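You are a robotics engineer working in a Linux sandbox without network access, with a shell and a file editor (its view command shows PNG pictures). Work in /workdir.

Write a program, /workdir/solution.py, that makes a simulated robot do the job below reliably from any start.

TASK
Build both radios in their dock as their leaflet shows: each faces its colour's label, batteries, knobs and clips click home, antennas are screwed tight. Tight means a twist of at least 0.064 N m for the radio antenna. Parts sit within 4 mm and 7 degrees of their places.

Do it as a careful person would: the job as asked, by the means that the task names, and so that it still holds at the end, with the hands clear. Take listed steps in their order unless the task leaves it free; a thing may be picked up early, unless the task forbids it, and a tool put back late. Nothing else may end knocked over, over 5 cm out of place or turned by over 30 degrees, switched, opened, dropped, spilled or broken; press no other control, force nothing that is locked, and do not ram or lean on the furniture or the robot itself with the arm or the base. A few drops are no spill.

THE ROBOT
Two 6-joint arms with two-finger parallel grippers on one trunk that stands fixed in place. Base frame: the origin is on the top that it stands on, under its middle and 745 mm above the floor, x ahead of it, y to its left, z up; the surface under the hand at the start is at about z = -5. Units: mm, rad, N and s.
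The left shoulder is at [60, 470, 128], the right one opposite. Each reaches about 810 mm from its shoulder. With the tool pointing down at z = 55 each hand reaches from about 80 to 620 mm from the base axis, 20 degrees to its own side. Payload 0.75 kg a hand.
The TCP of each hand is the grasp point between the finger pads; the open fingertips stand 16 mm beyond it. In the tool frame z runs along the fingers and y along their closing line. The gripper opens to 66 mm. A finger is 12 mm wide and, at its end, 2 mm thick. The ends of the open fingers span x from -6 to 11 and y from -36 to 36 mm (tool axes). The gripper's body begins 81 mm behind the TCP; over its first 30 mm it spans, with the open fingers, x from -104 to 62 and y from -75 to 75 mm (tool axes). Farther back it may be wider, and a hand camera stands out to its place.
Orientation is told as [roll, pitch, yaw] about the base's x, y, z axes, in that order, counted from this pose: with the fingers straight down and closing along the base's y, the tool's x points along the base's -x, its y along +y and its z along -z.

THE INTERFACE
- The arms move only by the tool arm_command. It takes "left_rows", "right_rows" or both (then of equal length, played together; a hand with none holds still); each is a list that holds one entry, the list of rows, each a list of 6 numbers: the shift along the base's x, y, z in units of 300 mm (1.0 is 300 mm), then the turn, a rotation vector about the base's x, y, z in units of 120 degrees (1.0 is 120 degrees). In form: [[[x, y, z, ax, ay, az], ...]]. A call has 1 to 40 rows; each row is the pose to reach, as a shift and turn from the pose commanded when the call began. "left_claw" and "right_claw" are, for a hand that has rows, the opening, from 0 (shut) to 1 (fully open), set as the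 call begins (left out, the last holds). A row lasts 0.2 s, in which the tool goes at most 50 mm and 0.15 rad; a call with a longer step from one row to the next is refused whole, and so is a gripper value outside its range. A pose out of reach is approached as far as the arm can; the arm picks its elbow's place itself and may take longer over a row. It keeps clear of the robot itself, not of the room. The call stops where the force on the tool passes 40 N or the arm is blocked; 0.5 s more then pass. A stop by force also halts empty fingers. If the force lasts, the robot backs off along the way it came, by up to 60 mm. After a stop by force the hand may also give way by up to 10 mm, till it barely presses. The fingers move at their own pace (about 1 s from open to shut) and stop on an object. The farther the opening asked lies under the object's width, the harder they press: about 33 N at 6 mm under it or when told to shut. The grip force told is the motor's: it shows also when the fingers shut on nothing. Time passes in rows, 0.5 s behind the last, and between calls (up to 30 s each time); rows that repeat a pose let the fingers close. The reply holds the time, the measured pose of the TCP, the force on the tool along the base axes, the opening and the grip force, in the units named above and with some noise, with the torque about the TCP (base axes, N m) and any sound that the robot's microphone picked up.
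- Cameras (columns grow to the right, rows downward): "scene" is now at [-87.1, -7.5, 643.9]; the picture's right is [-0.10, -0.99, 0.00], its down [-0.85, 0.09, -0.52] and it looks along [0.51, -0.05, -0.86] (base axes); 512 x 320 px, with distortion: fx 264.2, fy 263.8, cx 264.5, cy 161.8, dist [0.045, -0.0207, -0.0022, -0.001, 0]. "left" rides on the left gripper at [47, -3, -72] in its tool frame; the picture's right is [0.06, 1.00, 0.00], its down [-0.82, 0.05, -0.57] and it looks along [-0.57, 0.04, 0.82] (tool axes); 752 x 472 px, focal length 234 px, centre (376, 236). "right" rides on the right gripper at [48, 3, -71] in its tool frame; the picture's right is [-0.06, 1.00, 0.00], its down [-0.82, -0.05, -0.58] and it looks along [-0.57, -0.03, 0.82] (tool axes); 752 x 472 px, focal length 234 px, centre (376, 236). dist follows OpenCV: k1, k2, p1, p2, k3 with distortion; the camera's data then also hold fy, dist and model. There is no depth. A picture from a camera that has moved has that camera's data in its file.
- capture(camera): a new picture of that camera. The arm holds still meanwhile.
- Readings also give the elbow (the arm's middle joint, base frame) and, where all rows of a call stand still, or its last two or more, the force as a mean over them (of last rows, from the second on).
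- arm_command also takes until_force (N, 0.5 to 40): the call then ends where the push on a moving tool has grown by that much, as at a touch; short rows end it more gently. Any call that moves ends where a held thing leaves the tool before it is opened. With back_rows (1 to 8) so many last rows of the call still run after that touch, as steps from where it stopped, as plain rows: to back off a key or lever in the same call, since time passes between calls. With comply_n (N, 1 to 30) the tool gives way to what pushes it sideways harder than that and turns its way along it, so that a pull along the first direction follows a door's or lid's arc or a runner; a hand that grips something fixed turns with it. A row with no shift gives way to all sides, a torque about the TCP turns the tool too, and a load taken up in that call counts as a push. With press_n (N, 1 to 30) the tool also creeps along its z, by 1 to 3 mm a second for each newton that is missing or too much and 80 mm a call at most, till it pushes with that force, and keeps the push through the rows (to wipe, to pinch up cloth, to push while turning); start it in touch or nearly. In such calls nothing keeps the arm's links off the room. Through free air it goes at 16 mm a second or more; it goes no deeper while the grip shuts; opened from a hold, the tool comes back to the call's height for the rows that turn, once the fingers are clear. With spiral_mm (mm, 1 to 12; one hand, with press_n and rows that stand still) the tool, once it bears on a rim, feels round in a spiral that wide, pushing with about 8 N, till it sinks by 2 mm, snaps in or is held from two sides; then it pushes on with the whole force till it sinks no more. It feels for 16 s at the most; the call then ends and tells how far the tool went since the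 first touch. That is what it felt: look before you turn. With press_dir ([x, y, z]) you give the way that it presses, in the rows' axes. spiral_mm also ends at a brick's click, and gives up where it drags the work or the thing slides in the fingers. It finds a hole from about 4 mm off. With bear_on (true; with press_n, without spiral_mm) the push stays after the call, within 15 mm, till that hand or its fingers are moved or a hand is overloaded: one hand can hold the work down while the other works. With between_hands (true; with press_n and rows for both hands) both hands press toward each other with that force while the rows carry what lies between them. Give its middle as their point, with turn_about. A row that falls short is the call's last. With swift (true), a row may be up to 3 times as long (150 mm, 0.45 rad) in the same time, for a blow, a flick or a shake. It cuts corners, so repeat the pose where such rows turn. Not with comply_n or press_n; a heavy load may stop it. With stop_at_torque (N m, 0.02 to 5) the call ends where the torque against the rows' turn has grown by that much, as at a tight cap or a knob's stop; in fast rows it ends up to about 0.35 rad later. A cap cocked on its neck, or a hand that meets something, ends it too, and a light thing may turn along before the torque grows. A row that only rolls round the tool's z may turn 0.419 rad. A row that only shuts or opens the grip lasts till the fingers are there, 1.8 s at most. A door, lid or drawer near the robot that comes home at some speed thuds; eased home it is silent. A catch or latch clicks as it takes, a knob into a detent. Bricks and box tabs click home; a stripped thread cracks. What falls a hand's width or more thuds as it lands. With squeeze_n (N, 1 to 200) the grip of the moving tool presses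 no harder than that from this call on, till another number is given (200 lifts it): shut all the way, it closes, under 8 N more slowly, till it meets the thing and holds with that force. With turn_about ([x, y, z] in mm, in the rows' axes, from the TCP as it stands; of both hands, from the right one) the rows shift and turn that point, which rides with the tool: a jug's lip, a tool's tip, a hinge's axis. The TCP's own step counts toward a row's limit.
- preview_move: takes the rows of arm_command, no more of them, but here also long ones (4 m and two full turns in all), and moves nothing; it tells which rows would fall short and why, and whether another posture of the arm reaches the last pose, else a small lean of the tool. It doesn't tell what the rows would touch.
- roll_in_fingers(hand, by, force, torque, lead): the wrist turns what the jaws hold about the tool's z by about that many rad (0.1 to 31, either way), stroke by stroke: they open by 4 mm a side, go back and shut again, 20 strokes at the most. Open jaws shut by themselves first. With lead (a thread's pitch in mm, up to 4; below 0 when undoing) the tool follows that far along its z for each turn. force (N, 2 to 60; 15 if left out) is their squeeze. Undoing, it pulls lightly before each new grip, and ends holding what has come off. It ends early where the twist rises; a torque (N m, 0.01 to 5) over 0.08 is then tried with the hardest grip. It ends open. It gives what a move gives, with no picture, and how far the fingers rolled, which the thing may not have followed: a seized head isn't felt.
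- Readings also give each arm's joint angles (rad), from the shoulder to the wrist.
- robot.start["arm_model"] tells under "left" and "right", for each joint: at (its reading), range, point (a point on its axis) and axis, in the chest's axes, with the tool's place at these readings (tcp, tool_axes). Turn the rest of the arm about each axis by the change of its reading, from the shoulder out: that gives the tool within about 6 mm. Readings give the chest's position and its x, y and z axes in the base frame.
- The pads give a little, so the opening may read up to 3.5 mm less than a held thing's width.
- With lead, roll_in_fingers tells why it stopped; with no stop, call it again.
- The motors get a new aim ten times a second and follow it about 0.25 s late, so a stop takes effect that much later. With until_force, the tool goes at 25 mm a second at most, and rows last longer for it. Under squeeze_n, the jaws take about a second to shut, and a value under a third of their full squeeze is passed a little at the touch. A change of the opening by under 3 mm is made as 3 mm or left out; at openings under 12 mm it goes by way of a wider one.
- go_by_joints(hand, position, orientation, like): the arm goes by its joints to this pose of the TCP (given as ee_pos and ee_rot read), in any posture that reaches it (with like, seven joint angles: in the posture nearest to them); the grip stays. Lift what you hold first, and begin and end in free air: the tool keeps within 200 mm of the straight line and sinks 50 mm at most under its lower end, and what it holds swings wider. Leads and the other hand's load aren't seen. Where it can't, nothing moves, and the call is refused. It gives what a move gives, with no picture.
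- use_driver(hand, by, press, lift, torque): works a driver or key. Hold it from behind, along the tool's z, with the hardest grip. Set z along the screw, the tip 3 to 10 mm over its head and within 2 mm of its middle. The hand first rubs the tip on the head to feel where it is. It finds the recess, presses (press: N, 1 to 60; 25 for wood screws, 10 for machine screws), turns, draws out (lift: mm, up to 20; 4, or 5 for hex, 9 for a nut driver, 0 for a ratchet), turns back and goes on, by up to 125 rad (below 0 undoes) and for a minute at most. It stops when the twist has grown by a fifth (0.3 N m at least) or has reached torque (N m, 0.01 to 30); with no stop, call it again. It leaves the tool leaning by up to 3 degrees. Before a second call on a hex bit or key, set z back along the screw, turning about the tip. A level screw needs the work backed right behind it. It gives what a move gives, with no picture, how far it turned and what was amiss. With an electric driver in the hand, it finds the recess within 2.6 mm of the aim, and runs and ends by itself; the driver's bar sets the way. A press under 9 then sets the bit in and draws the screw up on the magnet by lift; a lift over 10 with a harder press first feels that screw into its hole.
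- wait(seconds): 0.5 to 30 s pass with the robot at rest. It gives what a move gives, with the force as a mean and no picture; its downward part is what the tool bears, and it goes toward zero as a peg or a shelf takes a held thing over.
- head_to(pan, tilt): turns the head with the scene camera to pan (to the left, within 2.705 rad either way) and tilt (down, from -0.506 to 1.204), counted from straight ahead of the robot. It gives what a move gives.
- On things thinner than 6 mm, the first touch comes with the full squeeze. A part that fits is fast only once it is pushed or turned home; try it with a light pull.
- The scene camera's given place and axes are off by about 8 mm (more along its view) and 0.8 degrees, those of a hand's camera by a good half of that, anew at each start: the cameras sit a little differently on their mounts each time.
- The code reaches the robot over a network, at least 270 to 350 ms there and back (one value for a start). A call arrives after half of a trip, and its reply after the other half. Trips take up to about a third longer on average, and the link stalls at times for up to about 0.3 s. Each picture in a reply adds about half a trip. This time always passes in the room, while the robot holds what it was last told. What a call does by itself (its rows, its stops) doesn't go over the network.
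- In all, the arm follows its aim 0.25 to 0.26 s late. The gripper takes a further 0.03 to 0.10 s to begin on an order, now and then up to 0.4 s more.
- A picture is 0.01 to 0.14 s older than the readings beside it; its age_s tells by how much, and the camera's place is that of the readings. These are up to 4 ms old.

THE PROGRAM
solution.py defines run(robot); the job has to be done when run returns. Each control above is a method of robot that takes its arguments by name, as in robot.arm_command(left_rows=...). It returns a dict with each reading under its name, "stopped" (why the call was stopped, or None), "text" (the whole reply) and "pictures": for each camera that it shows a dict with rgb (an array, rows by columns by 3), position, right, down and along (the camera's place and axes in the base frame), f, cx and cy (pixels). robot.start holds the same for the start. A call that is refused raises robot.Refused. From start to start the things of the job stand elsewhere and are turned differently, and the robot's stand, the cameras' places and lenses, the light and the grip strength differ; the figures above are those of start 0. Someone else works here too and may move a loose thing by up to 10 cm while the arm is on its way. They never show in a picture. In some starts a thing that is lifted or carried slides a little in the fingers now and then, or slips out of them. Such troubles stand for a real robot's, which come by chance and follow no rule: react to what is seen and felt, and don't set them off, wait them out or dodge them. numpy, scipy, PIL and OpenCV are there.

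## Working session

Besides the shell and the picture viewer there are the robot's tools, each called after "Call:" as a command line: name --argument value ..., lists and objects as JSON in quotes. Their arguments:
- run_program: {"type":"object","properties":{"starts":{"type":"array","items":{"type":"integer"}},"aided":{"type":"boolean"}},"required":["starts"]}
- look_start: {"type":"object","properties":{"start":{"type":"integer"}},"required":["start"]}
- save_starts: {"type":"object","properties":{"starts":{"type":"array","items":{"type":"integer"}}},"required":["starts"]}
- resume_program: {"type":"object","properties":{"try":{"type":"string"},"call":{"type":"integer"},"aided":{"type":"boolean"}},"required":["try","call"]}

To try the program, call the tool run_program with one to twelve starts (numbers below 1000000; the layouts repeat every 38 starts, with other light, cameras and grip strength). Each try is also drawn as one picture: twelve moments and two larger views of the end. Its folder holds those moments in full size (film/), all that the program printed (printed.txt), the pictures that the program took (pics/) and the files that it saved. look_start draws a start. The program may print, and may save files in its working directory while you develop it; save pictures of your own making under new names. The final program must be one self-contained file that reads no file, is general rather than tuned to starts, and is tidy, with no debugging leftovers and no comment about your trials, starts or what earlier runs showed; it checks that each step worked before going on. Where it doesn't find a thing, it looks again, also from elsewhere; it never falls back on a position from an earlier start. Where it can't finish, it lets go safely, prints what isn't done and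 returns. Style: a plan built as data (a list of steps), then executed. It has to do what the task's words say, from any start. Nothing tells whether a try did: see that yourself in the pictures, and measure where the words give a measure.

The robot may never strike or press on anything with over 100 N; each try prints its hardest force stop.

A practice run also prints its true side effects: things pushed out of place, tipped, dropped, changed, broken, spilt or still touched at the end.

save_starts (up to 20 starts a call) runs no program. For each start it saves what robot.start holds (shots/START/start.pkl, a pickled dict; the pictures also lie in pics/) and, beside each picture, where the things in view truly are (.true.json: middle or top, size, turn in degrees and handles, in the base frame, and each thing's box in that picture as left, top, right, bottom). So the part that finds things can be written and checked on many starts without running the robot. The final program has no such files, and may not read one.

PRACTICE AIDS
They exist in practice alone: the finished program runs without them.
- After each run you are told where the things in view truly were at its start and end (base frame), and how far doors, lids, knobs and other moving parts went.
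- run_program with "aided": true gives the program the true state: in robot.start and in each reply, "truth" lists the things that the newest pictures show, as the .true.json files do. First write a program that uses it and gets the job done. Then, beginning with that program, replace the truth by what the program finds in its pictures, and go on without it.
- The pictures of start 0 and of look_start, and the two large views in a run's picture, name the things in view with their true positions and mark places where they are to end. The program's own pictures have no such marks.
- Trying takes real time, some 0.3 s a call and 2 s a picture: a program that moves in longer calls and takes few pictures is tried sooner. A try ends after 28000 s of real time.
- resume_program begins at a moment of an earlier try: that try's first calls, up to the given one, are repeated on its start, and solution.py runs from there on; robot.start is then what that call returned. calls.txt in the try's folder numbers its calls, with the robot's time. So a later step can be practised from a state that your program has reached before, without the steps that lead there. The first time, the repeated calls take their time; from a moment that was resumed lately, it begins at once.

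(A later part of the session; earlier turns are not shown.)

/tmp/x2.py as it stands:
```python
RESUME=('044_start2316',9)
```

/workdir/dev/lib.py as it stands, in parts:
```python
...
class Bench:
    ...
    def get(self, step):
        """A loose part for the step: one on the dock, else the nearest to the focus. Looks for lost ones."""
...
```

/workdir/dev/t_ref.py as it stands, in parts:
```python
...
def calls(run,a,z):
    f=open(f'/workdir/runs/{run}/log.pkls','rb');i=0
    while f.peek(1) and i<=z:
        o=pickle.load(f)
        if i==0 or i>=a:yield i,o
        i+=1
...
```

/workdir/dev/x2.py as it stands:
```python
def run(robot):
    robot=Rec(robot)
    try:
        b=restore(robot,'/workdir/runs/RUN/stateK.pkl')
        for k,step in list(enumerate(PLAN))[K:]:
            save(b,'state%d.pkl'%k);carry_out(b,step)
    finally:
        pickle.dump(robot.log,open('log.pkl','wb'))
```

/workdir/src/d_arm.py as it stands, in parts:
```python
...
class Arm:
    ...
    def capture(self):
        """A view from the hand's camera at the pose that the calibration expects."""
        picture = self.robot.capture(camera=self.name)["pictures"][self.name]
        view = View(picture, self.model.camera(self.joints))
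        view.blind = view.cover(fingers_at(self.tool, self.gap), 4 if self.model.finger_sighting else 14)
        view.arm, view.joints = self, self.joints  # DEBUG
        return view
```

```bash
cd /workdir && cat src/j_job.py; sed -n '/    def grip/,/^    def [a-z]*(/p' src/d_arm.py; awk '$2>1190' runs/049_start3442/calls.txt | awk '{printf "%s:%s%s ", $1,$2,($4=="capture"?"C":"")}'; echo; ls runs/049_start3442/pics | grep png | tail -30 | tr '\n' ' '; echo;  awk '$2>1480 && $2<1680' runs/048_start3427/calls.txt | awk '{printf "%s:%s%s ", $1,$2,($4=="capture"?"C":"")}'
```

```text
# ---------------------------------------------------------------- the job

PATIENCE, MOST_MOVES, MOST_SEARCHES = 10, 28, 9  # setbacks, moves and searches of the table in one step
COLOURS = {-1: "yellow", 1: "blue"}
POCKETS = {side: (50 * side, 0, POCKET_Z) for side in SIDES}

# seat: the part's place in its radio, or a body's in the dock; mouth: how far above it the part begins to be guided;
# back: how far toward the radio's back it is held on the way in
Step = namedtuple("Step", "kind side seat mouth back fasten")
PLAN = [Step(YELLOW_BODY, -1, POCKETS[-1], 22, 0, set_down),
        Step(BLUE_BODY, 1, POCKETS[1], 22, 0, set_down),
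        *[Step(BATTERIES, side, (0, 10, 26), 59, 1, click_home) for side in SIDES],
        *[Step(GREY_KNOBS, side, (0, -9, 110), 8, 0, click_home) for side in SIDES],
        *[Step(RED_KNOBS, side, (19.3, -9, 110), 8, 0, click_home) for side in SIDES],
        *[Step(CLIPS, side, (0, 13, 49), 7, .5, click_home) for side in SIDES],
        *[Step(ANTENNAS, side, (-19.3, -9, 110), 9, 0, screw_tight) for side in SIDES]]


def check_clicks(bench, arm, part, step):
    """Presses on the radio's parts, the newest first, while one has not clicked or has popped out again."""
    wanted = step.fasten is click_home
    bench.parts.remove(part)
    try:
        for other in PLAN[PLAN.index(step)::-1]:
            if other.side == step.side and other.fasten is click_home and arm.clicks < wanted:
                press_on_top(bench, arm, other)
    finally:
        bench.parts.append(part)
    if arm.clicks < wanted:
        raise Setback("the %s did not click home" % step.kind.name)


def sits_in_dock(bench, arm, radio, side):
    """Looks whether a radio sits in the pocket on that side."""
    view = bench.look(arm)
    share = bench.refit(radio, [view], radio.pose, PLAY_IN_DOCK)
    debug_view(bench, view, radio, share)  # DEBUG
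    off = change(pose(POCKETS[side]), radio.pose)
    return share > .5 and length(off[:3]) < 4 and length(off[3:]) < 6 * DEG


def build_in(bench, arm, part, step):
    """Counts the part as built in; a body has to be seen in its pocket first."""
    part.pose, radio = bench.seat(step), bench.radios.get(step.side)
    if radio:
        radio.shape = radio.shape.joined(part.shape, step.seat)
        bench.parts.remove(part)
        radio.doubtful = not sits_in_dock(bench, arm, radio, step.side)
        radio.doubtful and trace("  RADIO DOUBTFUL")  # DEBUG
    elif sits_in_dock(bench, arm, part, step.side):
        bench.radios[step.side] = part
    else:
        raise Setback("the %s does not sit in the dock" % part.kind.name)
    bench.needed.remove(step.kind)


def advance(bench, step):
    """Moves the step's part once: into its seat, or to where it is easier to take. Returns whether it is built in."""
    part = bench.get(step)
    move = next_move(bench, part, step)
    trace("==", step.kind.name, step.side, move.arm.name, float(move.cost), "last" if move.purpose == SEAT else move.end[:3, 3], move.end[:3, 2], "lean", [round(np.arccos(-.99999 * (f @ move.grip.pose)[2, 2]) / DEG) for f in (move.start, move.end)], move.grip[1:], ["", "", "SKEW", "SHOVE"][move.purpose])  # DEBUG
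    try:
        if move.purpose == SHOVE:
            shove(bench, part, move)
        elif move.purpose == SEAT:
            take(bench, part, move)
            step.fasten(bench, move, step, insert(bench, part, move, step))
            check_clicks(bench, move.arm, part, step)
            build_in(bench, move.arm, part, step)
        else:
            take(bench, part, move)
            park(bench, part, move)
        part.doubtful, bench.focus = move.purpose in (SHOVE, RESCUE), part.middle
    except Setback as setback:
        trace("!", str(setback))  # DEBUG
        free_hand(bench, part, move)
        raise
    return move.purpose == SEAT


def carry_out(bench, step):
    """Does one step, with new attempts after setbacks."""
    troubles, bench.focus, bench.searches = [], 2000 * step.side * X, 0
    for _ in range(MOST_MOVES):
        try:
            if advance(bench, step):
                return
        except Setback as setback:
            troubles.append(str(setback))
            print("Setback: %s." % setback)
            trace("!!", troubles[-1])  # DEBUG
            if len(troubles) == PATIENCE or bench.searches >= MOST_SEARCHES:
                break
    raise Setback(troubles[-1] if troubles else "the %s could not be turned the right way" % step.kind.name)


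def run(robot):
    bench, to_do = Bench(robot, [step.kind for step in PLAN]), list(PLAN)
    try:
        bench.find_bearings()
        bench.survey()
        while to_do:
            carry_out(bench, to_do[0])
            to_do.pop(0)
        print("Both radios are built.")
    except Setback as setback:
        names = ["%s (%s radio)" % (step.kind.name, COLOURS[step.side]) for step in to_do]
        print("Stopped: %s. Not done: %s." % (setback, ", ".join(names)))
    for side, radio in bench.radios.items():
        if radio.doubtful:
            print("The %s radio was not clearly seen to sit in the dock." % COLOURS[side])
    for arm in bench.arms:
        if arm.model:
            with suppress(Setback):
                bench.withdraw(arm)
    def grip(self, gap, **options):
        self.command(np.zeros((2, 6)), gap, **options)

    def capture(self):
522:1194.1 523:1197.5 524:1197.9C 525:1200.1 526:1201.5 527:1202.8 528:1204.0 529:1205.9 530:1207.2 531:1208.7 532:1210.3 533:1212.2 534:1217.8 535:1218.2C 536:1220.6 537:1222.4 538:1223.9 539:1225.4 540:1227.6 541:1236.5 542:1236.9C 543:1239.0 544:1240.3 545:1242.2 546:1243.5 547:1244.7 548:1246.2 549:1247.9 550:1249.8 551:1258.2 552:1258.6C 553:1260.9 554:1262.2 555:1263.7 556:1264.9 557:1266.8 558:1268.2 559:1269.7 560:1270.1C 561:1271.8 562:1273.9 563:1275.4 564:1276.9 565:1278.8 566:1280.6 567:1281.0C 568:1282.6 569:1283.9 570:1285.8 571:1291.2 572:1293.5 573:1297.8 574:1298.1C 575:1299.6 576:1301.8 577:1307.2 578:1309.6 579:1313.9 580:1314.2C 581:1315.8 582:1317.0 583:1318.3 584:1320.0 585:1325.5 586:1327.8 587:1332.1 588:1332.4C 589:1333.9 590:1335.7 591:1339.9 592:1342.3 593:1344.0 594:1345.7 595:1347.2 596:1348.8 597:1351.1 598:1351.5C 599:1357.8 600:1361.3 601:1361.6C 602:1363.9 603:1365.8 604:1367.2 605:1368.9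 606:1370.8 607:1379.8 608:1380.1C 609:1382.2 610:1383.4 611:1385.4 612:1387.3 613:1388.7 614:1389.1C 615:1390.9 616:1392.2 617:1394.0 618:1395.5 619:1397.0 620:1398.5 621:1400.2 622:1400.5C 623:1402.3 624:1403.7 625:1405.0 626:1406.3 627:1407.5 628:1408.9 629:1410.8 630:1416.3 631:1417.8 632:1422.0 633:1422.4C 634:1424.0 635:1425.2 636:1427.1 637:1432.5 638:1434.0 639:1438.2 640:1438.6C 641:1440.3 642:1441.6 643:1443.3 644:1449.2 645:1450.6 646:1454.9 647:1455.2C 648:1456.8 649:1458.6 650:1462.9 651:1465.3 652:1467.0 653:1468.6 654:1470.1 655:1471.8 656:1474.1 657:1474.5C 658:1481.6 
519_right.png 522_left.png 529_left.png 534_left.png 546_left.png 555_left.png 564_left.png 566_left.png 568_left.png 570_left.png 572_left.png 575_left.png 578_left.png 589_left.png 596_left.png 607_left.png 615_left.png 622_left.png 629_left.png 636_left.png 644_left.png 654_left.png 657_right.png 664_right.png 671_right.png 679_right.png 690_right.png 697_right.png 704_right.png 715_right.png 
699:1480.6 700:1482.1 701:1486.3 702:1486.6C 703:1488.0 704:1490.0 705:1491.5 706:1493.1 707:1495.3 708:1497.5 709:1497.8C 710:1504.2 711:1504.5C 712:1508.9 713:1509.2C 714:1515.5 715:1515.8C 716:1520.4 717:1520.8C 718:1529.9 719:1530.2C 720:1539.8 721:1540.0C 722:1544.8 723:1545.1C 724:1552.5 725:1552.8C 726:1564.4 727:1564.7C 728:1566.9 729:1568.1 730:1569.9 731:1571.4 732:1573.0 733:1574.9 734:1577.5 735:1577.8C 736:1580.5 737:1582.6 738:1582.9C 739:1585.4 740:1586.8 741:1588.3 742:1590.5 743:1598.2 744:1598.6C 745:1603.0 746:1603.3C 747:1609.8 748:1610.1C 749:1615.1 750:1615.4C 751:1622.9 752:1623.2C 753:1631.0 754:1631.2C 755:1633.4 756:1635.2 757:1636.8 758:1638.4 759:1640.2 760:1646.2 761:1646.6C 762:1648.9 763:1650.1 764:1651.9 765:1653.3 766:1654.7 767:1656.9 768:1661.8 769:1662.1C 770:1664.2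 771:1666.2 772:1667.8 773:1669.4 774:1671.2 
```

```bash
cd /workdir && cat > dev/seq.py <<'EOF'
import sys,glob,cv2,numpy as np
run,a,z=sys.argv[1],float(sys.argv[2]),float(sys.argv[3])
P=sorted(glob.glob(f'/workdir/runs/{run}/pics/*.png'),key=lambda x:int(x.split('/')[-1].split('_')[0]))
C=[l.split() for l in open(f'/workdir/runs/{run}/calls.txt') if 'capture' in l]
P=P[len(P)-len(C):];ims=[]
for p,c in zip(P,C):
    if a<=float(c[1])<=z:
        im=cv2.resize(cv2.imread(p),(470,295),interpolation=cv2.INTER_AREA);cv2.putText(im,'%s %ss %s'%(c[0],c[1],p.split('/')[-1]),(4,16),0,.55,(0,0,255),2);ims.append(im)
while len(ims)%4:ims.append(0*ims[0])
cv2.imwrite('/workdir/pics/a.png',np.vstack([np.hstack(ims[i:i+4]) for i in range(0,len(ims),4)]));print(len(ims))
EOF
awk '$2>1100 && $2<1200' runs/049_start3442/calls.txt | awk '{printf "%s:%s%s ", $1,$2,($4=="capture"?"C":"")}'; python dev/seq.py 049_start3442 1130 1260
```

```text
480:1101.0 481:1102.5 482:1102.9C 483:1104.6 484:1105.9 485:1107.2 486:1108.5 487:1109.8 488:1111.8 489:1113.3 490:1114.7 491:1116.6 492:1118.5 493:1118.9C 494:1120.4 495:1121.7 496:1123.1 497:1124.4 498:1126.3 499:1131.8 500:1133.7 501:1138.0 502:1138.3C 503:1139.8 504:1141.1 505:1142.4 506:1144.5 507:1146.0 508:1147.6 509:1149.9 510:1153.3 511:1153.7C 512:1157.0 513:1157.4C 514:1163.3 515:1163.7C 516:1166.9 517:1167.3C 518:1173.2 519:1173.6C 520:1182.0 521:1182.3C 522:1194.1 523:1197.5 524:1197.9C 12
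```

View /workdir/pics/a.png

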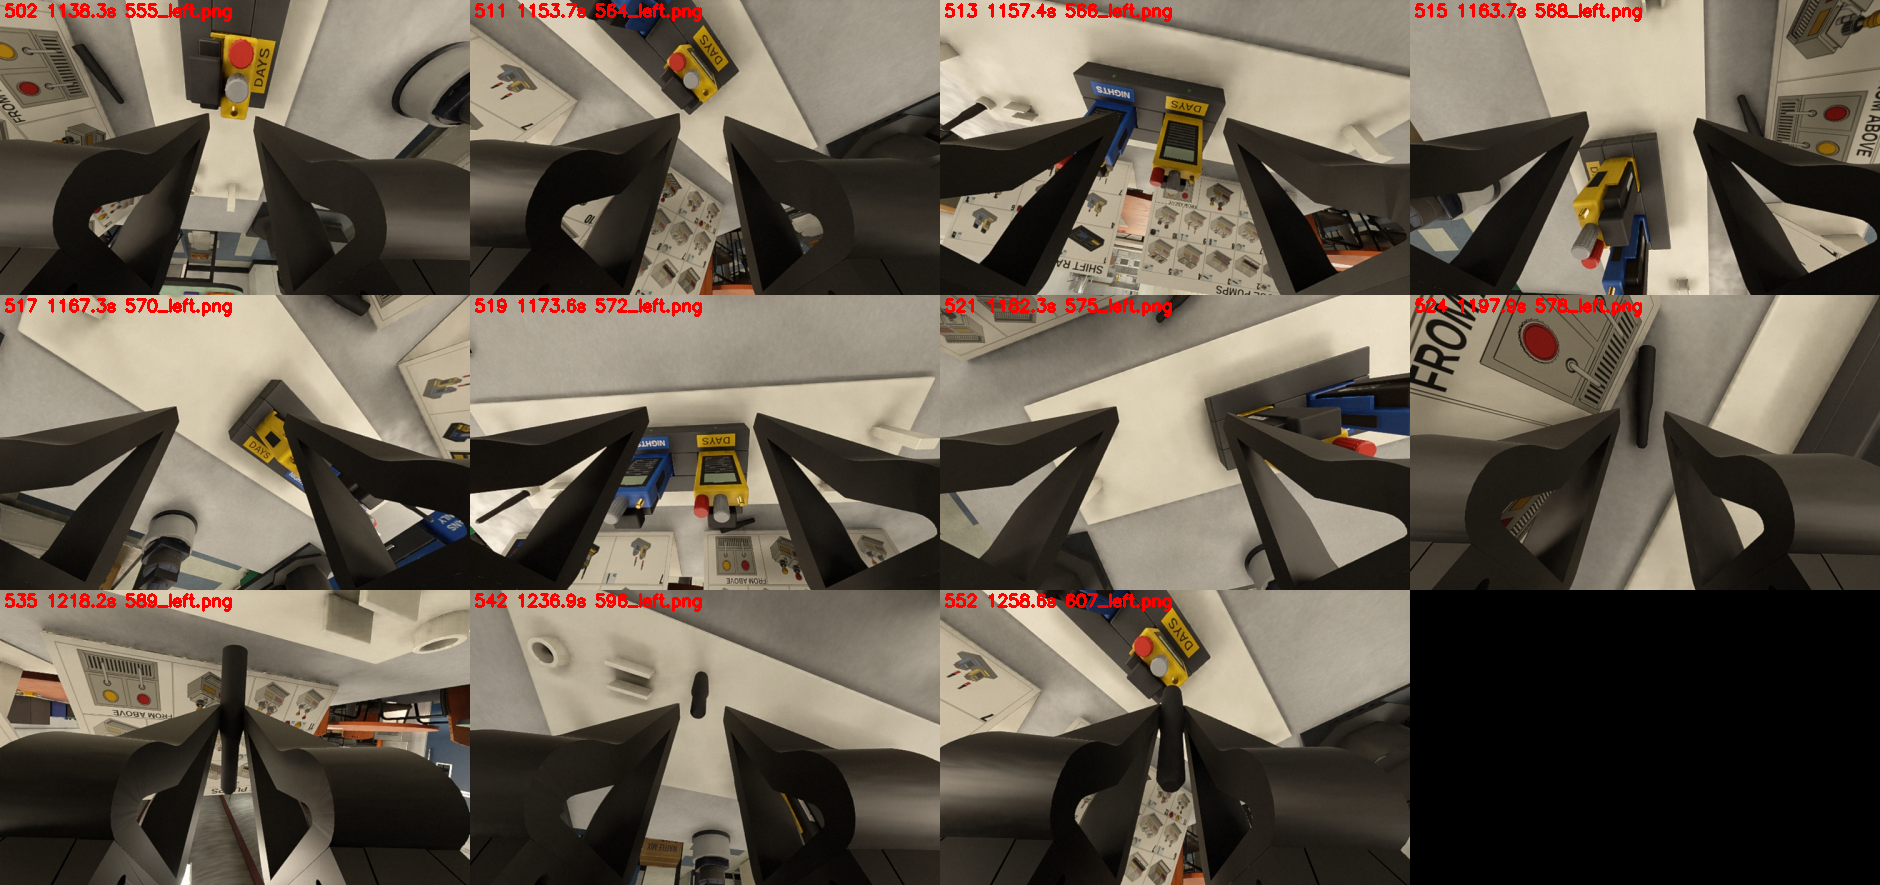

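```bash
cd /workdir && awk '$2>1060 && $2<1103' runs/049_start3442/calls.txt | awk '{printf "%s:%s%s ", $1,$2,($4=="capture"?"C":"")}'; python - <<'EOF'
import cv2,numpy as np
ims=[]
for n in ('529','534','546','607','615','622'):
    im=cv2.imread(f'/workdir/runs/049_start3442/pics/{n}_left.png')[40:340,250:520]
    im=cv2.resize(im,None,fx=2,fy=2,interpolation=cv2.INTER_CUBIC);im=(255*(im/255.)**.7).astype(np.uint8);cv2.putText(im,n,(4,20),0,.7,(0,0,255),2);ims.append(im)
cv2.imwrite('/workdir/pics/a.png',np.vstack([np.hstack(ims[:3]),np.hstack(ims[3:])]))
EOF
```

```text
460:1061.5 461:1063.3 462:1065.2 463:1067.0 464:1068.5 465:1070.0 466:1072.2 467:1072.6C 468:1077.5 469:1081.4 470:1081.8C 471:1084.0 472:1085.9 473:1087.5 474:1089.2 475:1091.1 476:1095.0 477:1095.4C 478:1097.7 479:1099.6 480:1101.0 481:1102.5 482:1102.9C 
```

View /workdir/pics/a.png

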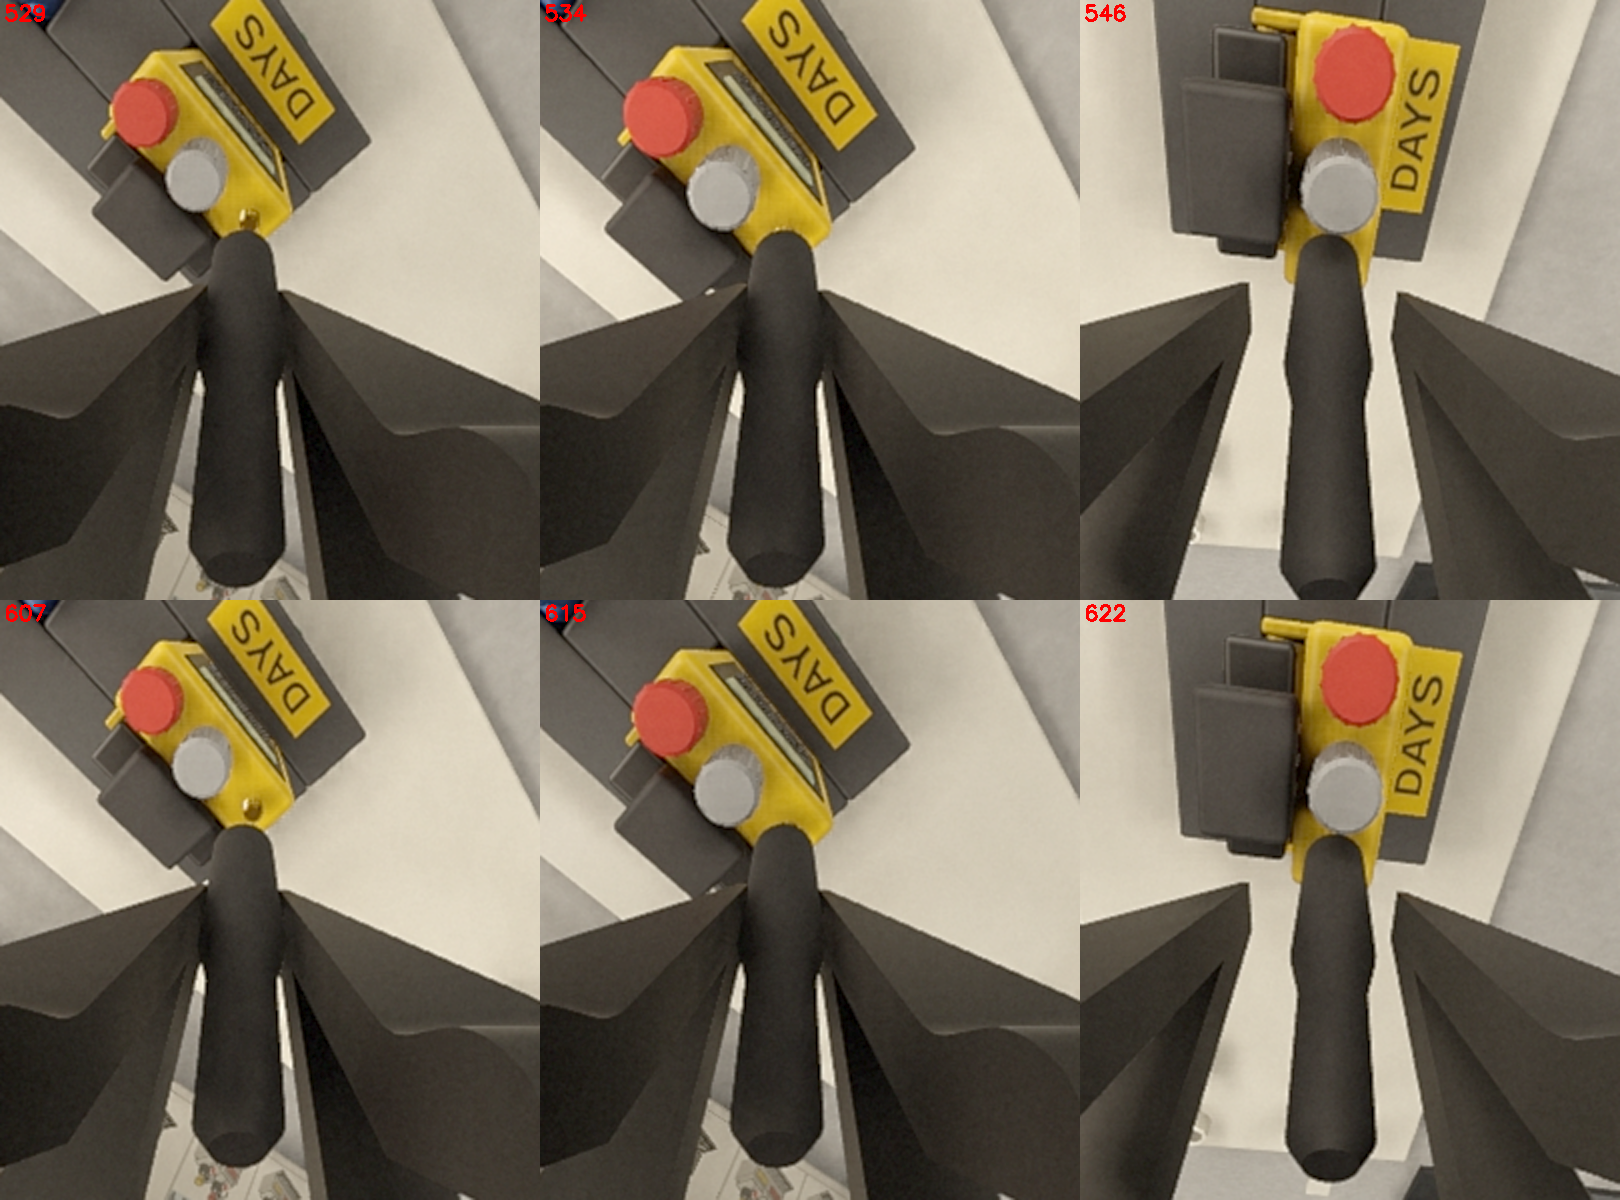

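```bash
cd /workdir && cmp solution.py dev/final_047.py.txt && cat > solution.py <<'EOF'
def run(robot):
    print({k: v for k, v in robot.wait(seconds=.5).items() if k.startswith("left")})
    for t in robot.capture(camera="left").get("truth", []):
        if "antenna" in t["name"] or "yellow" in t["name"] or "grey" in t["name"]:
            print(t)
EOF
cp solution.py dev/probe.py.txt
```

```text
(no output)
```

Call:
resume_program --try "049_start3442" --call 497 --aided true

```text
start 3442: the program ran to its end; ended at 1126 s after 2 calls; force stops 0; side effects: none; picture: runs/050_start3442/film.png
truly, at the start (base frame, mm): yellow radio body middle [248.0, 118.0, 61.0], turned 85.0 degrees; blue radio body middle [267.0, -171.0, 61.0], turned 175.0 degrees; battery pack middle [217.0, 234.0, 10.0], turned 88.0 degrees; grey channel knob middle [466.0, 16.0, -1.0], turned 12.0 degrees; red volume knob middle [173.0, 278.0, -1.0], turned 93.0 degrees; belt clip middle [337.0, 156.0, 6.0], turned -109.0 degrees; radio antenna middle [369.0, 328.0, 45.0], turned -85.0 degrees; battery pack middle [278.0, -238.0, 10.0], turned -176.0 degrees; red volume knob middle [364.0, -267.0, 11.0], turned 63.0 degrees; belt clip middle [255.0, -395.0, 2.0], turned 70.0 degrees; radio antenna middle [423.0, -360.0, 45.0], turned -85.0 degrees; twin radio dock middle [326.0, -21.0, 23.0], turned -85.0 degrees; white parts board middle [336.0, -21.0, 28.0], turned -85.0 degrees; sauce pump leaflet middle [621.0, 228.0, 125.0], turned -85.0 degrees; radio leaflet middle [661.0, -268.0, 125.0], turned -86.0 degrees
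truly, at the end (base frame, mm): yellow radio body middle [322.0, 29.0, 81.0], turned -86.0 degrees; blue radio body middle [329.0, -72.0, 81.0], turned -86.0 degrees; battery pack middle [334.0, 30.0, 87.0], turned -85.0 degrees; grey channel knob middle [313.0, 27.0, 144.0], turned 162.0 degrees; red volume knob middle [315.0, 9.0, 141.0], turned 149.0 degrees; belt clip middle [335.0, 30.0, 106.0], turned -85.0 degrees; radio antenna middle [312.0, 47.0, 178.0], turned -54.0 degrees; battery pack middle [339.0, -72.0, 88.0], turned -86.0 degrees; grey channel knob middle [320.0, -74.0, 144.0], turned -58.0 degrees; red volume knob middle [322.0, -92.0, 141.0], turned -88.0 degrees; belt clip middle [342.0, -71.0, 106.0], turned -86.0 degrees; radio antenna middle [423.0, -360.0, 45.0], turned -85.0 degrees; twin radio dock middle [326.0, -21.0, 23.0], turned -86.0 degrees; white parts board middle [336.0, -21.0, 28.0], turned -85.0 degrees; sauce pump leaflet middle [621.0, 228.0, 125.0], turned -85.0 degrees
{'left_ee_pos': [313.8, 50.8, 179.5], 'left_ee_rot': [0.016, -0.044, 1.73], 'left_wrist_force': [-2.0, 4.2, -3.3], 'left_mean force': [-2.49, 4.11, -3.28], 'left_moment': [-0.15, -0.17, 0.0], 'left_finger_gap': 27.7, 'left_finger_force': 0.1, 'left_joint angles': [1.028, 0.517, 0.0, 0.99, -0.002, 1.681, 2.756], 'left_elbow': [162.9, 298.9, 360.1]}
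{'name': 'yellow radio body', 'centre': [322.0, 29.0, 81.0], 'size': [56.0, 40.0, 118.0], 'yaw': -86.0, 'tilt': 0, 'foot_top_z': [22.0, 140.0]}
{'name': 'grey channel knob', 'centre': [313.0, 27.0, 144.0], 'size': [15.0, 15.0, 22.0], 'yaw': 162.0, 'tilt': 0, 'foot_top_z': [133.0, 155.0]}
{'name': 'radio antenna', 'centre': [312.0, 47.0, 178.0], 'size': [15.0, 15.0, 85.0], 'yaw': -54.0, 'tilt': 0, 'foot_top_z': [136.0, 221.0]}
{'name': 'radio antenna', 'centre': [423.0, -360.0, 45.0], 'size': [15.0, 15.0, 85.0], 'yaw': -85.0, 'tilt': 0, 'foot_top_z': [2.0, 87.0]}
```

Call:
resume_program --try "049_start3442" --call 499 --aided true

```text
start 3442: the program ran to its end; ended at 1134 s after 2 calls; force stops 0; side effects: tw aerial d is still touched; picture: runs/051_start3442/film.png
truly, at the start (base frame, mm): yellow radio body middle [248.0, 118.0, 61.0], turned 85.0 degrees; blue radio body middle [267.0, -171.0, 61.0], turned 175.0 degrees; battery pack middle [217.0, 234.0, 10.0], turned 88.0 degrees; grey channel knob middle [466.0, 16.0, -1.0], turned 12.0 degrees; red volume knob middle [173.0, 278.0, -1.0], turned 93.0 degrees; belt clip middle [337.0, 156.0, 6.0], turned -109.0 degrees; radio antenna middle [369.0, 328.0, 45.0], turned -85.0 degrees; battery pack middle [278.0, -238.0, 10.0], turned -176.0 degrees; red volume knob middle [364.0, -267.0, 11.0], turned 63.0 degrees; belt clip middle [255.0, -395.0, 2.0], turned 70.0 degrees; radio antenna middle [423.0, -360.0, 45.0], turned -85.0 degrees; twin radio dock middle [326.0, -21.0, 23.0], turned -85.0 degrees; white parts board middle [336.0, -21.0, 28.0], turned -85.0 degrees; sauce pump leaflet middle [621.0, 228.0, 125.0], turned -85.0 degrees; radio leaflet middle [661.0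, -268.0, 125.0], turned -86.0 degrees
truly, at the end (base frame, mm): yellow radio body middle [321.0, 30.0, 81.0], turned -86.0 degrees; blue radio body middle [329.0, -72.0, 81.0], turned -86.0 degrees; battery pack middle [333.0, 30.0, 87.0], turned -85.0 degrees; grey channel knob middle [312.0, 28.0, 144.0], turned 162.0 degrees; red volume knob middle [314.0, 9.0, 141.0], turned 149.0 degrees; belt clip middle [334.0, 31.0, 106.0], turned -85.0 degrees; radio antenna middle [311.0, 45.0, 183.0], turned 14.0 degrees; battery pack middle [339.0, -72.0, 88.0], turned -86.0 degrees; grey channel knob middle [320.0, -74.0, 144.0], turned -58.0 degrees; red volume knob middle [322.0, -92.0, 141.0], turned -88.0 degrees; belt clip middle [342.0, -71.0, 106.0], turned -86.0 degrees; radio antenna middle [423.0, -360.0, 45.0], turned -85.0 degrees; twin radio dock middle [326.0, -21.0, 23.0], turned -86.0 degrees; white parts board middle [336.0, -21.0, 28.0], turned -85.0 degrees; sauce pump leaflet middle [621.0, 228.0, 125.0], turned -85.0 degrees
{'left_ee_pos': [313.4, 48.5, 184.1], 'left_ee_rot': [-0.03, -0.023, 2.913], 'left_wrist_force': [2.4, -6.6, 3.9], 'left_mean force': [3.36, -5.46, 4.13], 'left_moment': [0.02, -0.05, 0.02], 'left_finger_gap': 13.9, 'left_finger_force': 20.9, 'left_joint angles': [1.031, 0.517, 0.0, 0.972, -0.003, 1.689, -2.34], 'left_elbow': [163.1, 298.1, 359.0]}
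{'name': 'yellow radio body', 'centre': [321.0, 30.0, 81.0], 'size': [56.0, 40.0, 118.0], 'yaw': -86.0, 'tilt': 0, 'foot_top_z': [22.0, 140.0]}
{'name': 'grey channel knob', 'centre': [312.0, 28.0, 144.0], 'size': [15.0, 15.0, 22.0], 'yaw': 162.0, 'tilt': 0, 'foot_top_z': [133.0, 155.0]}
{'name': 'radio antenna', 'centre': [311.0, 45.0, 183.0], 'size': [15.0, 15.0, 85.0], 'yaw': 14.0, 'tilt': 1, 'foot_top_z': [140.0, 226.0]}
{'name': 'grey channel knob', 'centre': [320.0, -74.0, 144.0], 'size': [15.0, 15.0, 22.0], 'yaw': -58.0, 'tilt': 0, 'foot_top_z': [133.0, 155.0]}
{'name': 'radio antenna', 'centre': [423.0, -360.0, 45.0], 'size': [15.0, 15.0, 85.0], 'yaw': -85.0, 'tilt': 0, 'foot_top_z': [2.0, 87.0]}
```

```bash
cd /workdir && cp dev/final_047.py.txt solution.py && awk '$2>1380 && $2<1500' runs/048_start3427/calls.txt | awk '{printf "%s:%s%s ", $1,$2,($4=="capture"?"C":"")}'; sed -n '/^class Arm:/,$p' src/d_arm.py
```

```text
639:1381.1 640:1382.9 641:1384.3 642:1386.2 643:1388.0 644:1389.8 645:1391.2 646:1393.0 647:1395.3 648:1395.6C 649:1400.6 650:1404.4 651:1404.7C 652:1406.9 653:1408.1 654:1409.9 655:1411.3 656:1412.9 657:1414.8 658:1418.8 659:1419.1C 660:1421.3 661:1422.5 662:1423.7 663:1425.0 664:1426.2 665:1428.0 666:1429.4 667:1430.9 668:1431.2C 669:1433.6 670:1435.2 671:1436.6 672:1438.6 673:1440.2 674:1441.8 675:1443.0 676:1444.2 677:1445.4 678:1447.4 679:1449.0 680:1450.4 681:1450.7C 682:1452.5 683:1454.3 684:1456.0 685:1457.4 686:1459.2 687:1460.8 688:1462.2 689:1463.6 690:1465.0 691:1466.5 692:1466.8C 693:1468.4 694:1469.6 695:1470.8 696:1472.2 697:1473.4 698:1475.2 699:1480.6 700:1482.1 701:1486.3 702:1486.6C 703:1488.0 704:1490.0 705:1491.5 706:1493.1 707:1495.3 708:1497.5 709:1497.8C class Arm:
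    """One arm: its readings, its moves in the dock's frame and its camera."""

    def __init__(self, robot, side):
        self.robot, self.side, self.name = robot, side, "left" if side < 0 else "right"
        self.shoulder = pose((60, -470 * side, 128))
        self.snaps = self.pops = 0  # heard as parts click home, and as they come loose again
        self.read(robot.start)
        self.lead = np.clip(0, SAG - FRICTION, SAG + FRICTION)  # of each joint's aim over the joint
        self.mount = inv(self.shoulder @ links(self.joints)[1]) @ camera_pose(robot.start["pictures"][self.name])
        self.rest = joints_for(pose((210, 0, 170), DOWN))
        self.model = self.base = self.load = self.grasp = None

    def read(self, reply):
        turn = Rotation.from_euler("xyz", reply[self.name + "_ee_rot"]).as_matrix() @ DOWN
        self.joints = joints_for(inv(self.shoulder) @ pose(reply[self.name + "_ee_pos"], turn))
        self.gap, self.force = reply[self.name + "_finger_gap"], np.array(reply[self.name + "_wrist_force"])
        self.twist = -turn[:, 2] @ reply[self.name + "_moment"]
        heard = str(reply.get("heard"))
        self.snaps, self.pops = self.snaps + heard.count("snap"), self.pops + heard.count("pop")
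        return reply

    @property
    def clicks(self):
        return self.snaps - self.pops

    @property
    def tool(self):
        return self.model.tool(self.joints)

    def eased(self, tool):
        """The tool pose, leaned toward the shoulder about its fingertips where the arm would else be stretched."""
        outward = tool[..., :3, 3] - self.model.shoulder()[:3, 3]
        lean = np.clip((length(outward - tool[..., :3, 2] * HAND) - EASY_SPAN) / (.85 * HAND), 0, .4)
        step = np.concatenate([0 * outward, unit(np.cross(outward, Z)) * lean[..., None]], -1)
        return moved(tool @ pose(PINCH), step) @ pose(-PINCH)

    def command(self, rows, gap=None, **options):
        """Plays the rows; returns why they were stopped, or None."""
        if gap is not None:
            options[self.name + "_claw"] = float(np.clip(gap / OPEN, 0, 1))
        try:
            return self.read(self.robot.arm_command(**{self.name + "_rows": [rows.tolist()]}, **options))["stopped"]
        except self.robot.Refused as refusal:
            raise Setback(str(refusal)) from refusal

    def follow(self, path, gap=None, dwell=1, push=None):
        """Goes through these joint angles, one a row, aiming ahead of each joint by what it trails.

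        A move that is to end in touch has a push: so many newtons are to bear straight down at its end.
        """
        steps = np.diff([self.joints, *path], axis=0)
        aims = path + SAG + FRICTION * np.sign(steps) * (np.abs(steps) > 5e-4)
        if push:
            levers = (links(path[-1])[1][2, 3] - links(path[-1] + 1e-3 * np.eye(6))[1][:, 2, 3]) / 1e-3
            aims += np.linspace(.5, 1, len(aims) + 1)[1:, None] * push * levers / STIFFNESS
        jump = change(links(self.joints + self.lead)[1], links(aims[0])[1])
        extra_rows = int(max(length(jump[:3]) / 47, length(jump[3:]) / .14))
        ramp = np.linspace(self.joints + self.lead, aims[0], extra_rows + 2)
        aims = np.vstack([ramp[1:-1], aims] + [aims[-1]] * dwell)
        for batch in (aims[k:k + 40] for k in range(0, max(len(aims) - 1, 1), 39)):
            rows = change(links(self.joints + self.lead)[1], links(batch)[1]) / np.repeat([300, 120 * DEG], 3)
            stopped = self.command(rows, gap)
            self.lead = np.clip(0 if stopped else batch[-1] - self.joints, SAG - FRICTION, SAG + FRICTION)
            if stopped and push is None:
                raise Setback("the %s arm was %s" % (self.name, stopped))
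            if stopped:
                return
        sliding = np.abs(steps[-2:].sum(0)) > 2 * FRICTION + .005
        self.lead = np.where(sliding, aims[-1] - path[-1], self.lead) if push is None else aims[-1] - self.joints

    def paced(self, corners, speed=34.0):
        """Rows along straight pieces between joint angles, gathering and losing speed gently."""
        corners = [self.joints, *corners]
        fine = np.vstack([np.linspace(a, b, 40) for a, b in zip(corners, corners[1:])])
        steps = change(links(fine[:-1])[1], links(fine[1:])[1])
        joint_steps = np.abs(np.diff(fine, axis=0)).max(1)
        cost = np.max([length(steps[:, :3]) / speed, length(steps[:, 3:]) / .115, joint_steps / .16], 0)
        way = np.r_[0, np.cumsum(cost + 1e-9)]
        count = int(way[-1] + 1.9)
        pace = np.minimum(1, .55 * np.minimum(np.arange(count) + 1, count - np.arange(count)))
        marks = np.cumsum(pace) / pace.sum() * way[-1]
        return np.stack([np.interp(marks, way, column) for column in fine.T], 1)

    def line(self, goal, start=None):
        """Joint angles along the straight line of the tool to a pose."""
        start = self.tool if start is None else start
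        step = change(start, goal)
        count = int(max(length(step[:3]) / 8, length(step[3:]) / .08)) + 1
        return self.model.joints(moved(start, np.linspace(0, 1, count + 1)[1:, None] * step))

    def slide(self, goal, speed=12.0, **options):
        return self.follow(self.paced(self.line(goal), speed), **options)

    def trim(self, goal, point, within=.7, height=1.5):
        """Brings a point of the tool to where the goal has it; the outer joints, which stick least, do the last bit."""
        target, outer = carry(goal, point), np.eye(6)[2:5]
        for _ in range(6):
            miss = target - carry(self.tool, point)
            if length(miss[:2]) > 3.5 or length(change(self.tool, goal)[3:]) > 1.5 * DEG:
                self.slide(goal)
            elif length(miss[:2]) > within or abs(miss[2]) > height:
                slopes = (carry(self.model.tool(self.joints + 1e-3 * outer), [point])[:, 0] - target + miss) / 1e-3
                used = slice(0 if abs(miss[2]) > .7 * height or abs(goal[2, 2]) < .9 else 1, 3)
                weight = np.array([1, 1, .5])
                step = np.linalg.lstsq((slopes[used] * weight).T, miss * weight, rcond=.1)[0] @ outer[used]
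                self.follow([self.joints + .8 * step])
            else:
                break
        _ > 3 and trace("trim", _, target - carry(self.tool, point), change(self.tool, goal)[3:] / DEG)  # DEBUG

    def roll(self, angle, pace, **options):
        """Turns the hand about its own axis, by so many rad a row."""
        axis, count = links(self.joints + self.lead)[1][:3, 2], int(abs(angle) / pace) + 1
        turns = rotvec(rot(np.minimum(np.arange(1, count + 3) / count, 1)[:, None] * angle * axis))
        return self.command(np.c_[0 * turns, turns / (120 * DEG)], **options)

    def grip(self, gap, **options):
        self.command(np.zeros((2, 6)), gap, **options)

    def capture(self):
        """A view from the hand's camera at the pose that the calibration expects."""
        picture = self.robot.capture(camera=self.name)["pictures"][self.name]
        view = View(picture, self.model.camera(self.joints))
        view.blind = view.cover(fingers_at(self.tool, self.gap), 4 if self.model.finger_sighting else 14)
        view.arm, view.joints = self, self.joints  # DEBUG
        return view
```

```bash
cd /workdir && ls runs/*/log.pkls 2>/dev/null | wc -l; ls runs/04[0-4]*/ | head -40 | tr '\n' ' '; cat dev/rs.sh dev/x1.py dev/x_short.py dev/x_aid.py; grep -h -B3 -A6 "stroke" runs/044_start66/printed.txt | head -40
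```

```text
3
runs/040_start48/: calls.txt film.png printed.txt solution.py trace.txt v0056.jpg v0063.jpg v0065.jpg v0073.jpg v0082.jpg v0093.jpg v0107.jpg v0115.jpg v0117.jpg v0125.jpg v0128.jpg v0139.jpg v0147.jpg v0155.jpg v0157.jpg v0165.jpg v0168.jpg v0176.jpg v0183.jpg v0191.jpg v0199.jpg v0206.jpg v0208.jpg v0216.jpg v0226.jpg v0233.jpg v0241.jpg v0248.jpg v0255.jpg v0265.jpg v0267.jpg v0285.jpg v0294.jpg v0303.jpg #!/bin/sh
# rs.sh RUN K: builds a solution.py that resumes from that state
cd /workdir; echo "RESUME=('$1',$2)" > /tmp/x2.py; sh dev/mk.sh dev/x_aid.py dev/x1.py /tmp/x2.py $3; grep "state$2.pkl" runs/$1/trace.txt
def steps(b,k0):
    import time
    for k,step in list(enumerate(PLAN))[k0:]:
        trace('cpu',time.process_time());save(b,'state%d.pkl'%k);
        try:carry_out(b,step)
        except Setback as r:print('FAILED',k,r);trace('FAILED',k,str(r));break
    else:trace('DONE')
    for a in b.arms:b.withdraw(a)
def run(robot):
    robot=Rec(robot)
    try:
        if RESUME:steps(restore(robot,'/workdir/runs/%s/state%d.pkl'%RESUME),RESUME[1])
        else:b=Bench(robot,[s.kind for s in PLAN]);b.find_bearings();b.survey();steps(b,0)
    finally:
        import resource,time;trace('peak MB',resource.getrusage(0).ru_maxrss//1024,'cpu',time.process_time())
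RESUME=None
PATIENCE = 3


import pickle
np.set_printoptions(precision=1,suppress=True,linewidth=200)
class Rec:
    """Wraps the robot, logs calls."""
    def __init__(s,r): s._r=r;s.start=r.start;s.Refused=r.Refused;s.log=[('start',{},r.start)];s.f=open('log.pkls','wb');pickle.dump(s.log[0],s.f)
    def __getattr__(s,n):
        def f(**kw):
            o=getattr(s._r,n)(**kw);pickle.dump((n,kw,o),s.f);s.f.flush();s.log.append((n,kw,{k:v for k,v in o.items() if k!='pictures'}))
            x=[l for l in o.get('text','').split('\n') if l and not l.startswith(('left','right','chest','head','time_s','stops so far'))]
            if x and n!='capture':trace('  [%d %s]'%(len(s.log)-1,n),' | '.join(x)[:300])
            return o
        return f
def true_dock(T):
    A=sorted([t['centre'] for t in T if 'antenna' in t['name']],key=lambda c:-c[1]);A=np.array(A,float)
    R=rot(swing(X,unit((A[-1]-A[0])*(1,1,0))));return pose((A[0]+A[-1])/2-R@(0,70,42.5),R)
HALF={'body':59,'battery':39,'clip':34,'grey':11,'red':8.5,'antenna':42.5,'leaflet':132.5}
def true_pose(t,dock):
    h=[v for k,v in HALF.items() if k in t['name']]
    return inv(dock)@pose(t['centre'],rot(Z*t['yaw']*DEG)@rot(X*t['tilt']*DEG))@pose(-Z*(h[0] if h else 0))
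KN={'yellow radio body':YELLOW_BODY,'blue radio body':BLUE_BODY,'battery pack':BATTERIES,'belt clip':CLIPS,'grey channel knob':GREY_KNOBS,'red volume knob':RED_KNOBS,'radio antenna':ANTENNAS}
def use_truth(b):
    T=[]
    for n,kw,o in b.robot.log:
        for t in o.get('truth') or []:
            if not any(t['name']==u['name'] and length(np.subtract(t['centre'],u['centre']))<14 for u in T):T.append(t)
    b.D=true_dock(T)
    b.scenery[-2:]=[Thing(LEAFLET,true_pose(t,b.D)) for t in T if 'leaf' in t['name']]
    b.parts=[Part(KN[t['name']],true_pose(t,b.D)) for t in T if t['name'] in KN]
    for p in b.parts:p.views=[v for v in b.views if v.shows(p.middle[None])[0] and length(v.eye-p.middle)<400]
def tell(b,part):
    T=[t for t in b.robot.log[-1][2].get('truth') or [] if KN.get(t['name']) is part.kind]
    if T:
        t=min(T,key=lambda t:length(true_pose(t,b.D)[:3,3]-part.pose[:3,3]))
        trace('   truth',part.kind.name,true_pose(t,b.D)[:3,3],'tilt',t['tilt'],'rv',rotvec(true_pose(t,b.D)[:3,:3])/DEG,'| est',part.pose[:3,3],rotvec(part.pose[:3,:3])/DEG if not part.kind.round else part.pose[:3,2]/DEG)
import sys,types
_m=types.ModuleType('lib');_m.__dict__.update({k:v for k,v in globals().items() if not k.startswith('__')});sys.modules['lib']=_m
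for _v in list(_m.__dict__.values()):
    if isinstance(_v,type) and _v.__module__ in('<run_path>','__main__'):_v.__module__='lib'
def _named(robot):
    d={k:v for k,v in _m.__dict__.items() if isinstance(v,(Shape,Thing,Kind))};d.update({'STAND%d'%i:t for i,t in enumerate(STANDS)});d['robot']=robot;return d
def save(b,name):
    ids={id(v):k for k,v in _named(b.robot).items()}
    class P(pickle.Pickler):
        def persistent_id(s,o):return ids.get(id(o))
    with open(name,'wb') as f:P(f).dump((b,b.robot.start));pickle.dump(DICE.bit_generator.state,f)
    trace('saved',name,'at call',len(b.robot.log)-1)
def restore(robot,name):
    class U(pickle.Unpickler):
        def persistent_load(s,k):return _named(robot)[k]
    f=open(name,'rb');b,robot.start=U(f).load();DICE.bit_generator.state=pickle.load(f) if f.peek(1) else DICE.bit_generator.state;return b
def nearest_truth(b,o,kind,at):
    T=[t for t in o.get('truth') or [] if KN.get(t['name']) is kind]
    return min(T,key=lambda t:length(true_pose(t,b.D)[:3,3]-at)) if T and hasattr(b,'D') else None
def debug_view(b,v,part,share,step=None):
    n=len(b.robot.log)-1;t=nearest_truth(b,b.robot.log[-1][2],part.kind,part.pose[:3,3]);o=['  #%d'%n,part.kind.name,'%.2f'%share]
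    if step is not None:o+=['moved',step*[1,1,1,57,57,57]]
    if t:
        P=true_pose(t,b.D);m=part.kind.shape.middle*Z;o+=['true',carry(P,m)-part.pose[:3,:3]@m,'err',carry(part.pose,m)-carry(P,m),'tilt %d/%.0f'%(t['tilt'],np.arccos(part.pose[2,2]*.999999)/DEG)]
    trace(*o)
    z=2
    if getattr(debug_view,'n',0)!=n:debug_view.im=cv2.resize(v.rgb[:400,126:626,::-1],None,fx=z,fy=z,interpolation=cv2.INTER_CUBIC)
    debug_view.n=n;im=debug_view.im
    for p in (v.project(v.outline(part,b.things())[0])+.5-(126,0))*z-.5:cv2.circle(im,(int(p[0]*8),int(p[1]*8)),5,(0,255,0),-1,cv2.LINE_AA,3)
    cv2.imwrite('v%04d.jpg'%n,im)
def debug_truth(b,arm,step):
    t=nearest_truth(b,b.robot.capture(camera=arm.name),step.kind,b.seat(step)[:3,3])
    if t:trace('     true',true_pose(t,b.D)[:3,3],t['yaw'],t['tilt'])
def debug_guess(b,p,ok):
    if not hasattr(b,'D'):
        T=[t for n,kw,o in b.robot.log for t in o.get('truth') or []]
        if T:b.D=true_dock(T)
    o=['  found' if ok else '     rejected',p.kind.name,p.middle,'%.2f/%.2f'%p.score,'tilt %.0f'%(np.arccos(p.pose[2,2]*.99999)/DEG)]+(['hole %.2f'%hole_on_top(p)] if p.kind in KNOBS else [])
    T=[t for n,kw,r in b.robot.log[-60:] for t in r.get('truth') or [] if KN.get(t['name']) is p.kind]
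    if T:o+=['err %.1f'%min(length(carry(inv(b.D),t['centre'])-p.middle) for t in T)]
    if ok or p.score[0]>.6:trace(*o)
def _gs(v):return {k:x for k,x in v.__dict__.items() if k not in('tone','white')}|{'blurred':{}}
View.__getstate__=_gs
```

```bash
cd /workdir && python dev/seq.py 049_start3441 1130 1400
```

```text
20
```

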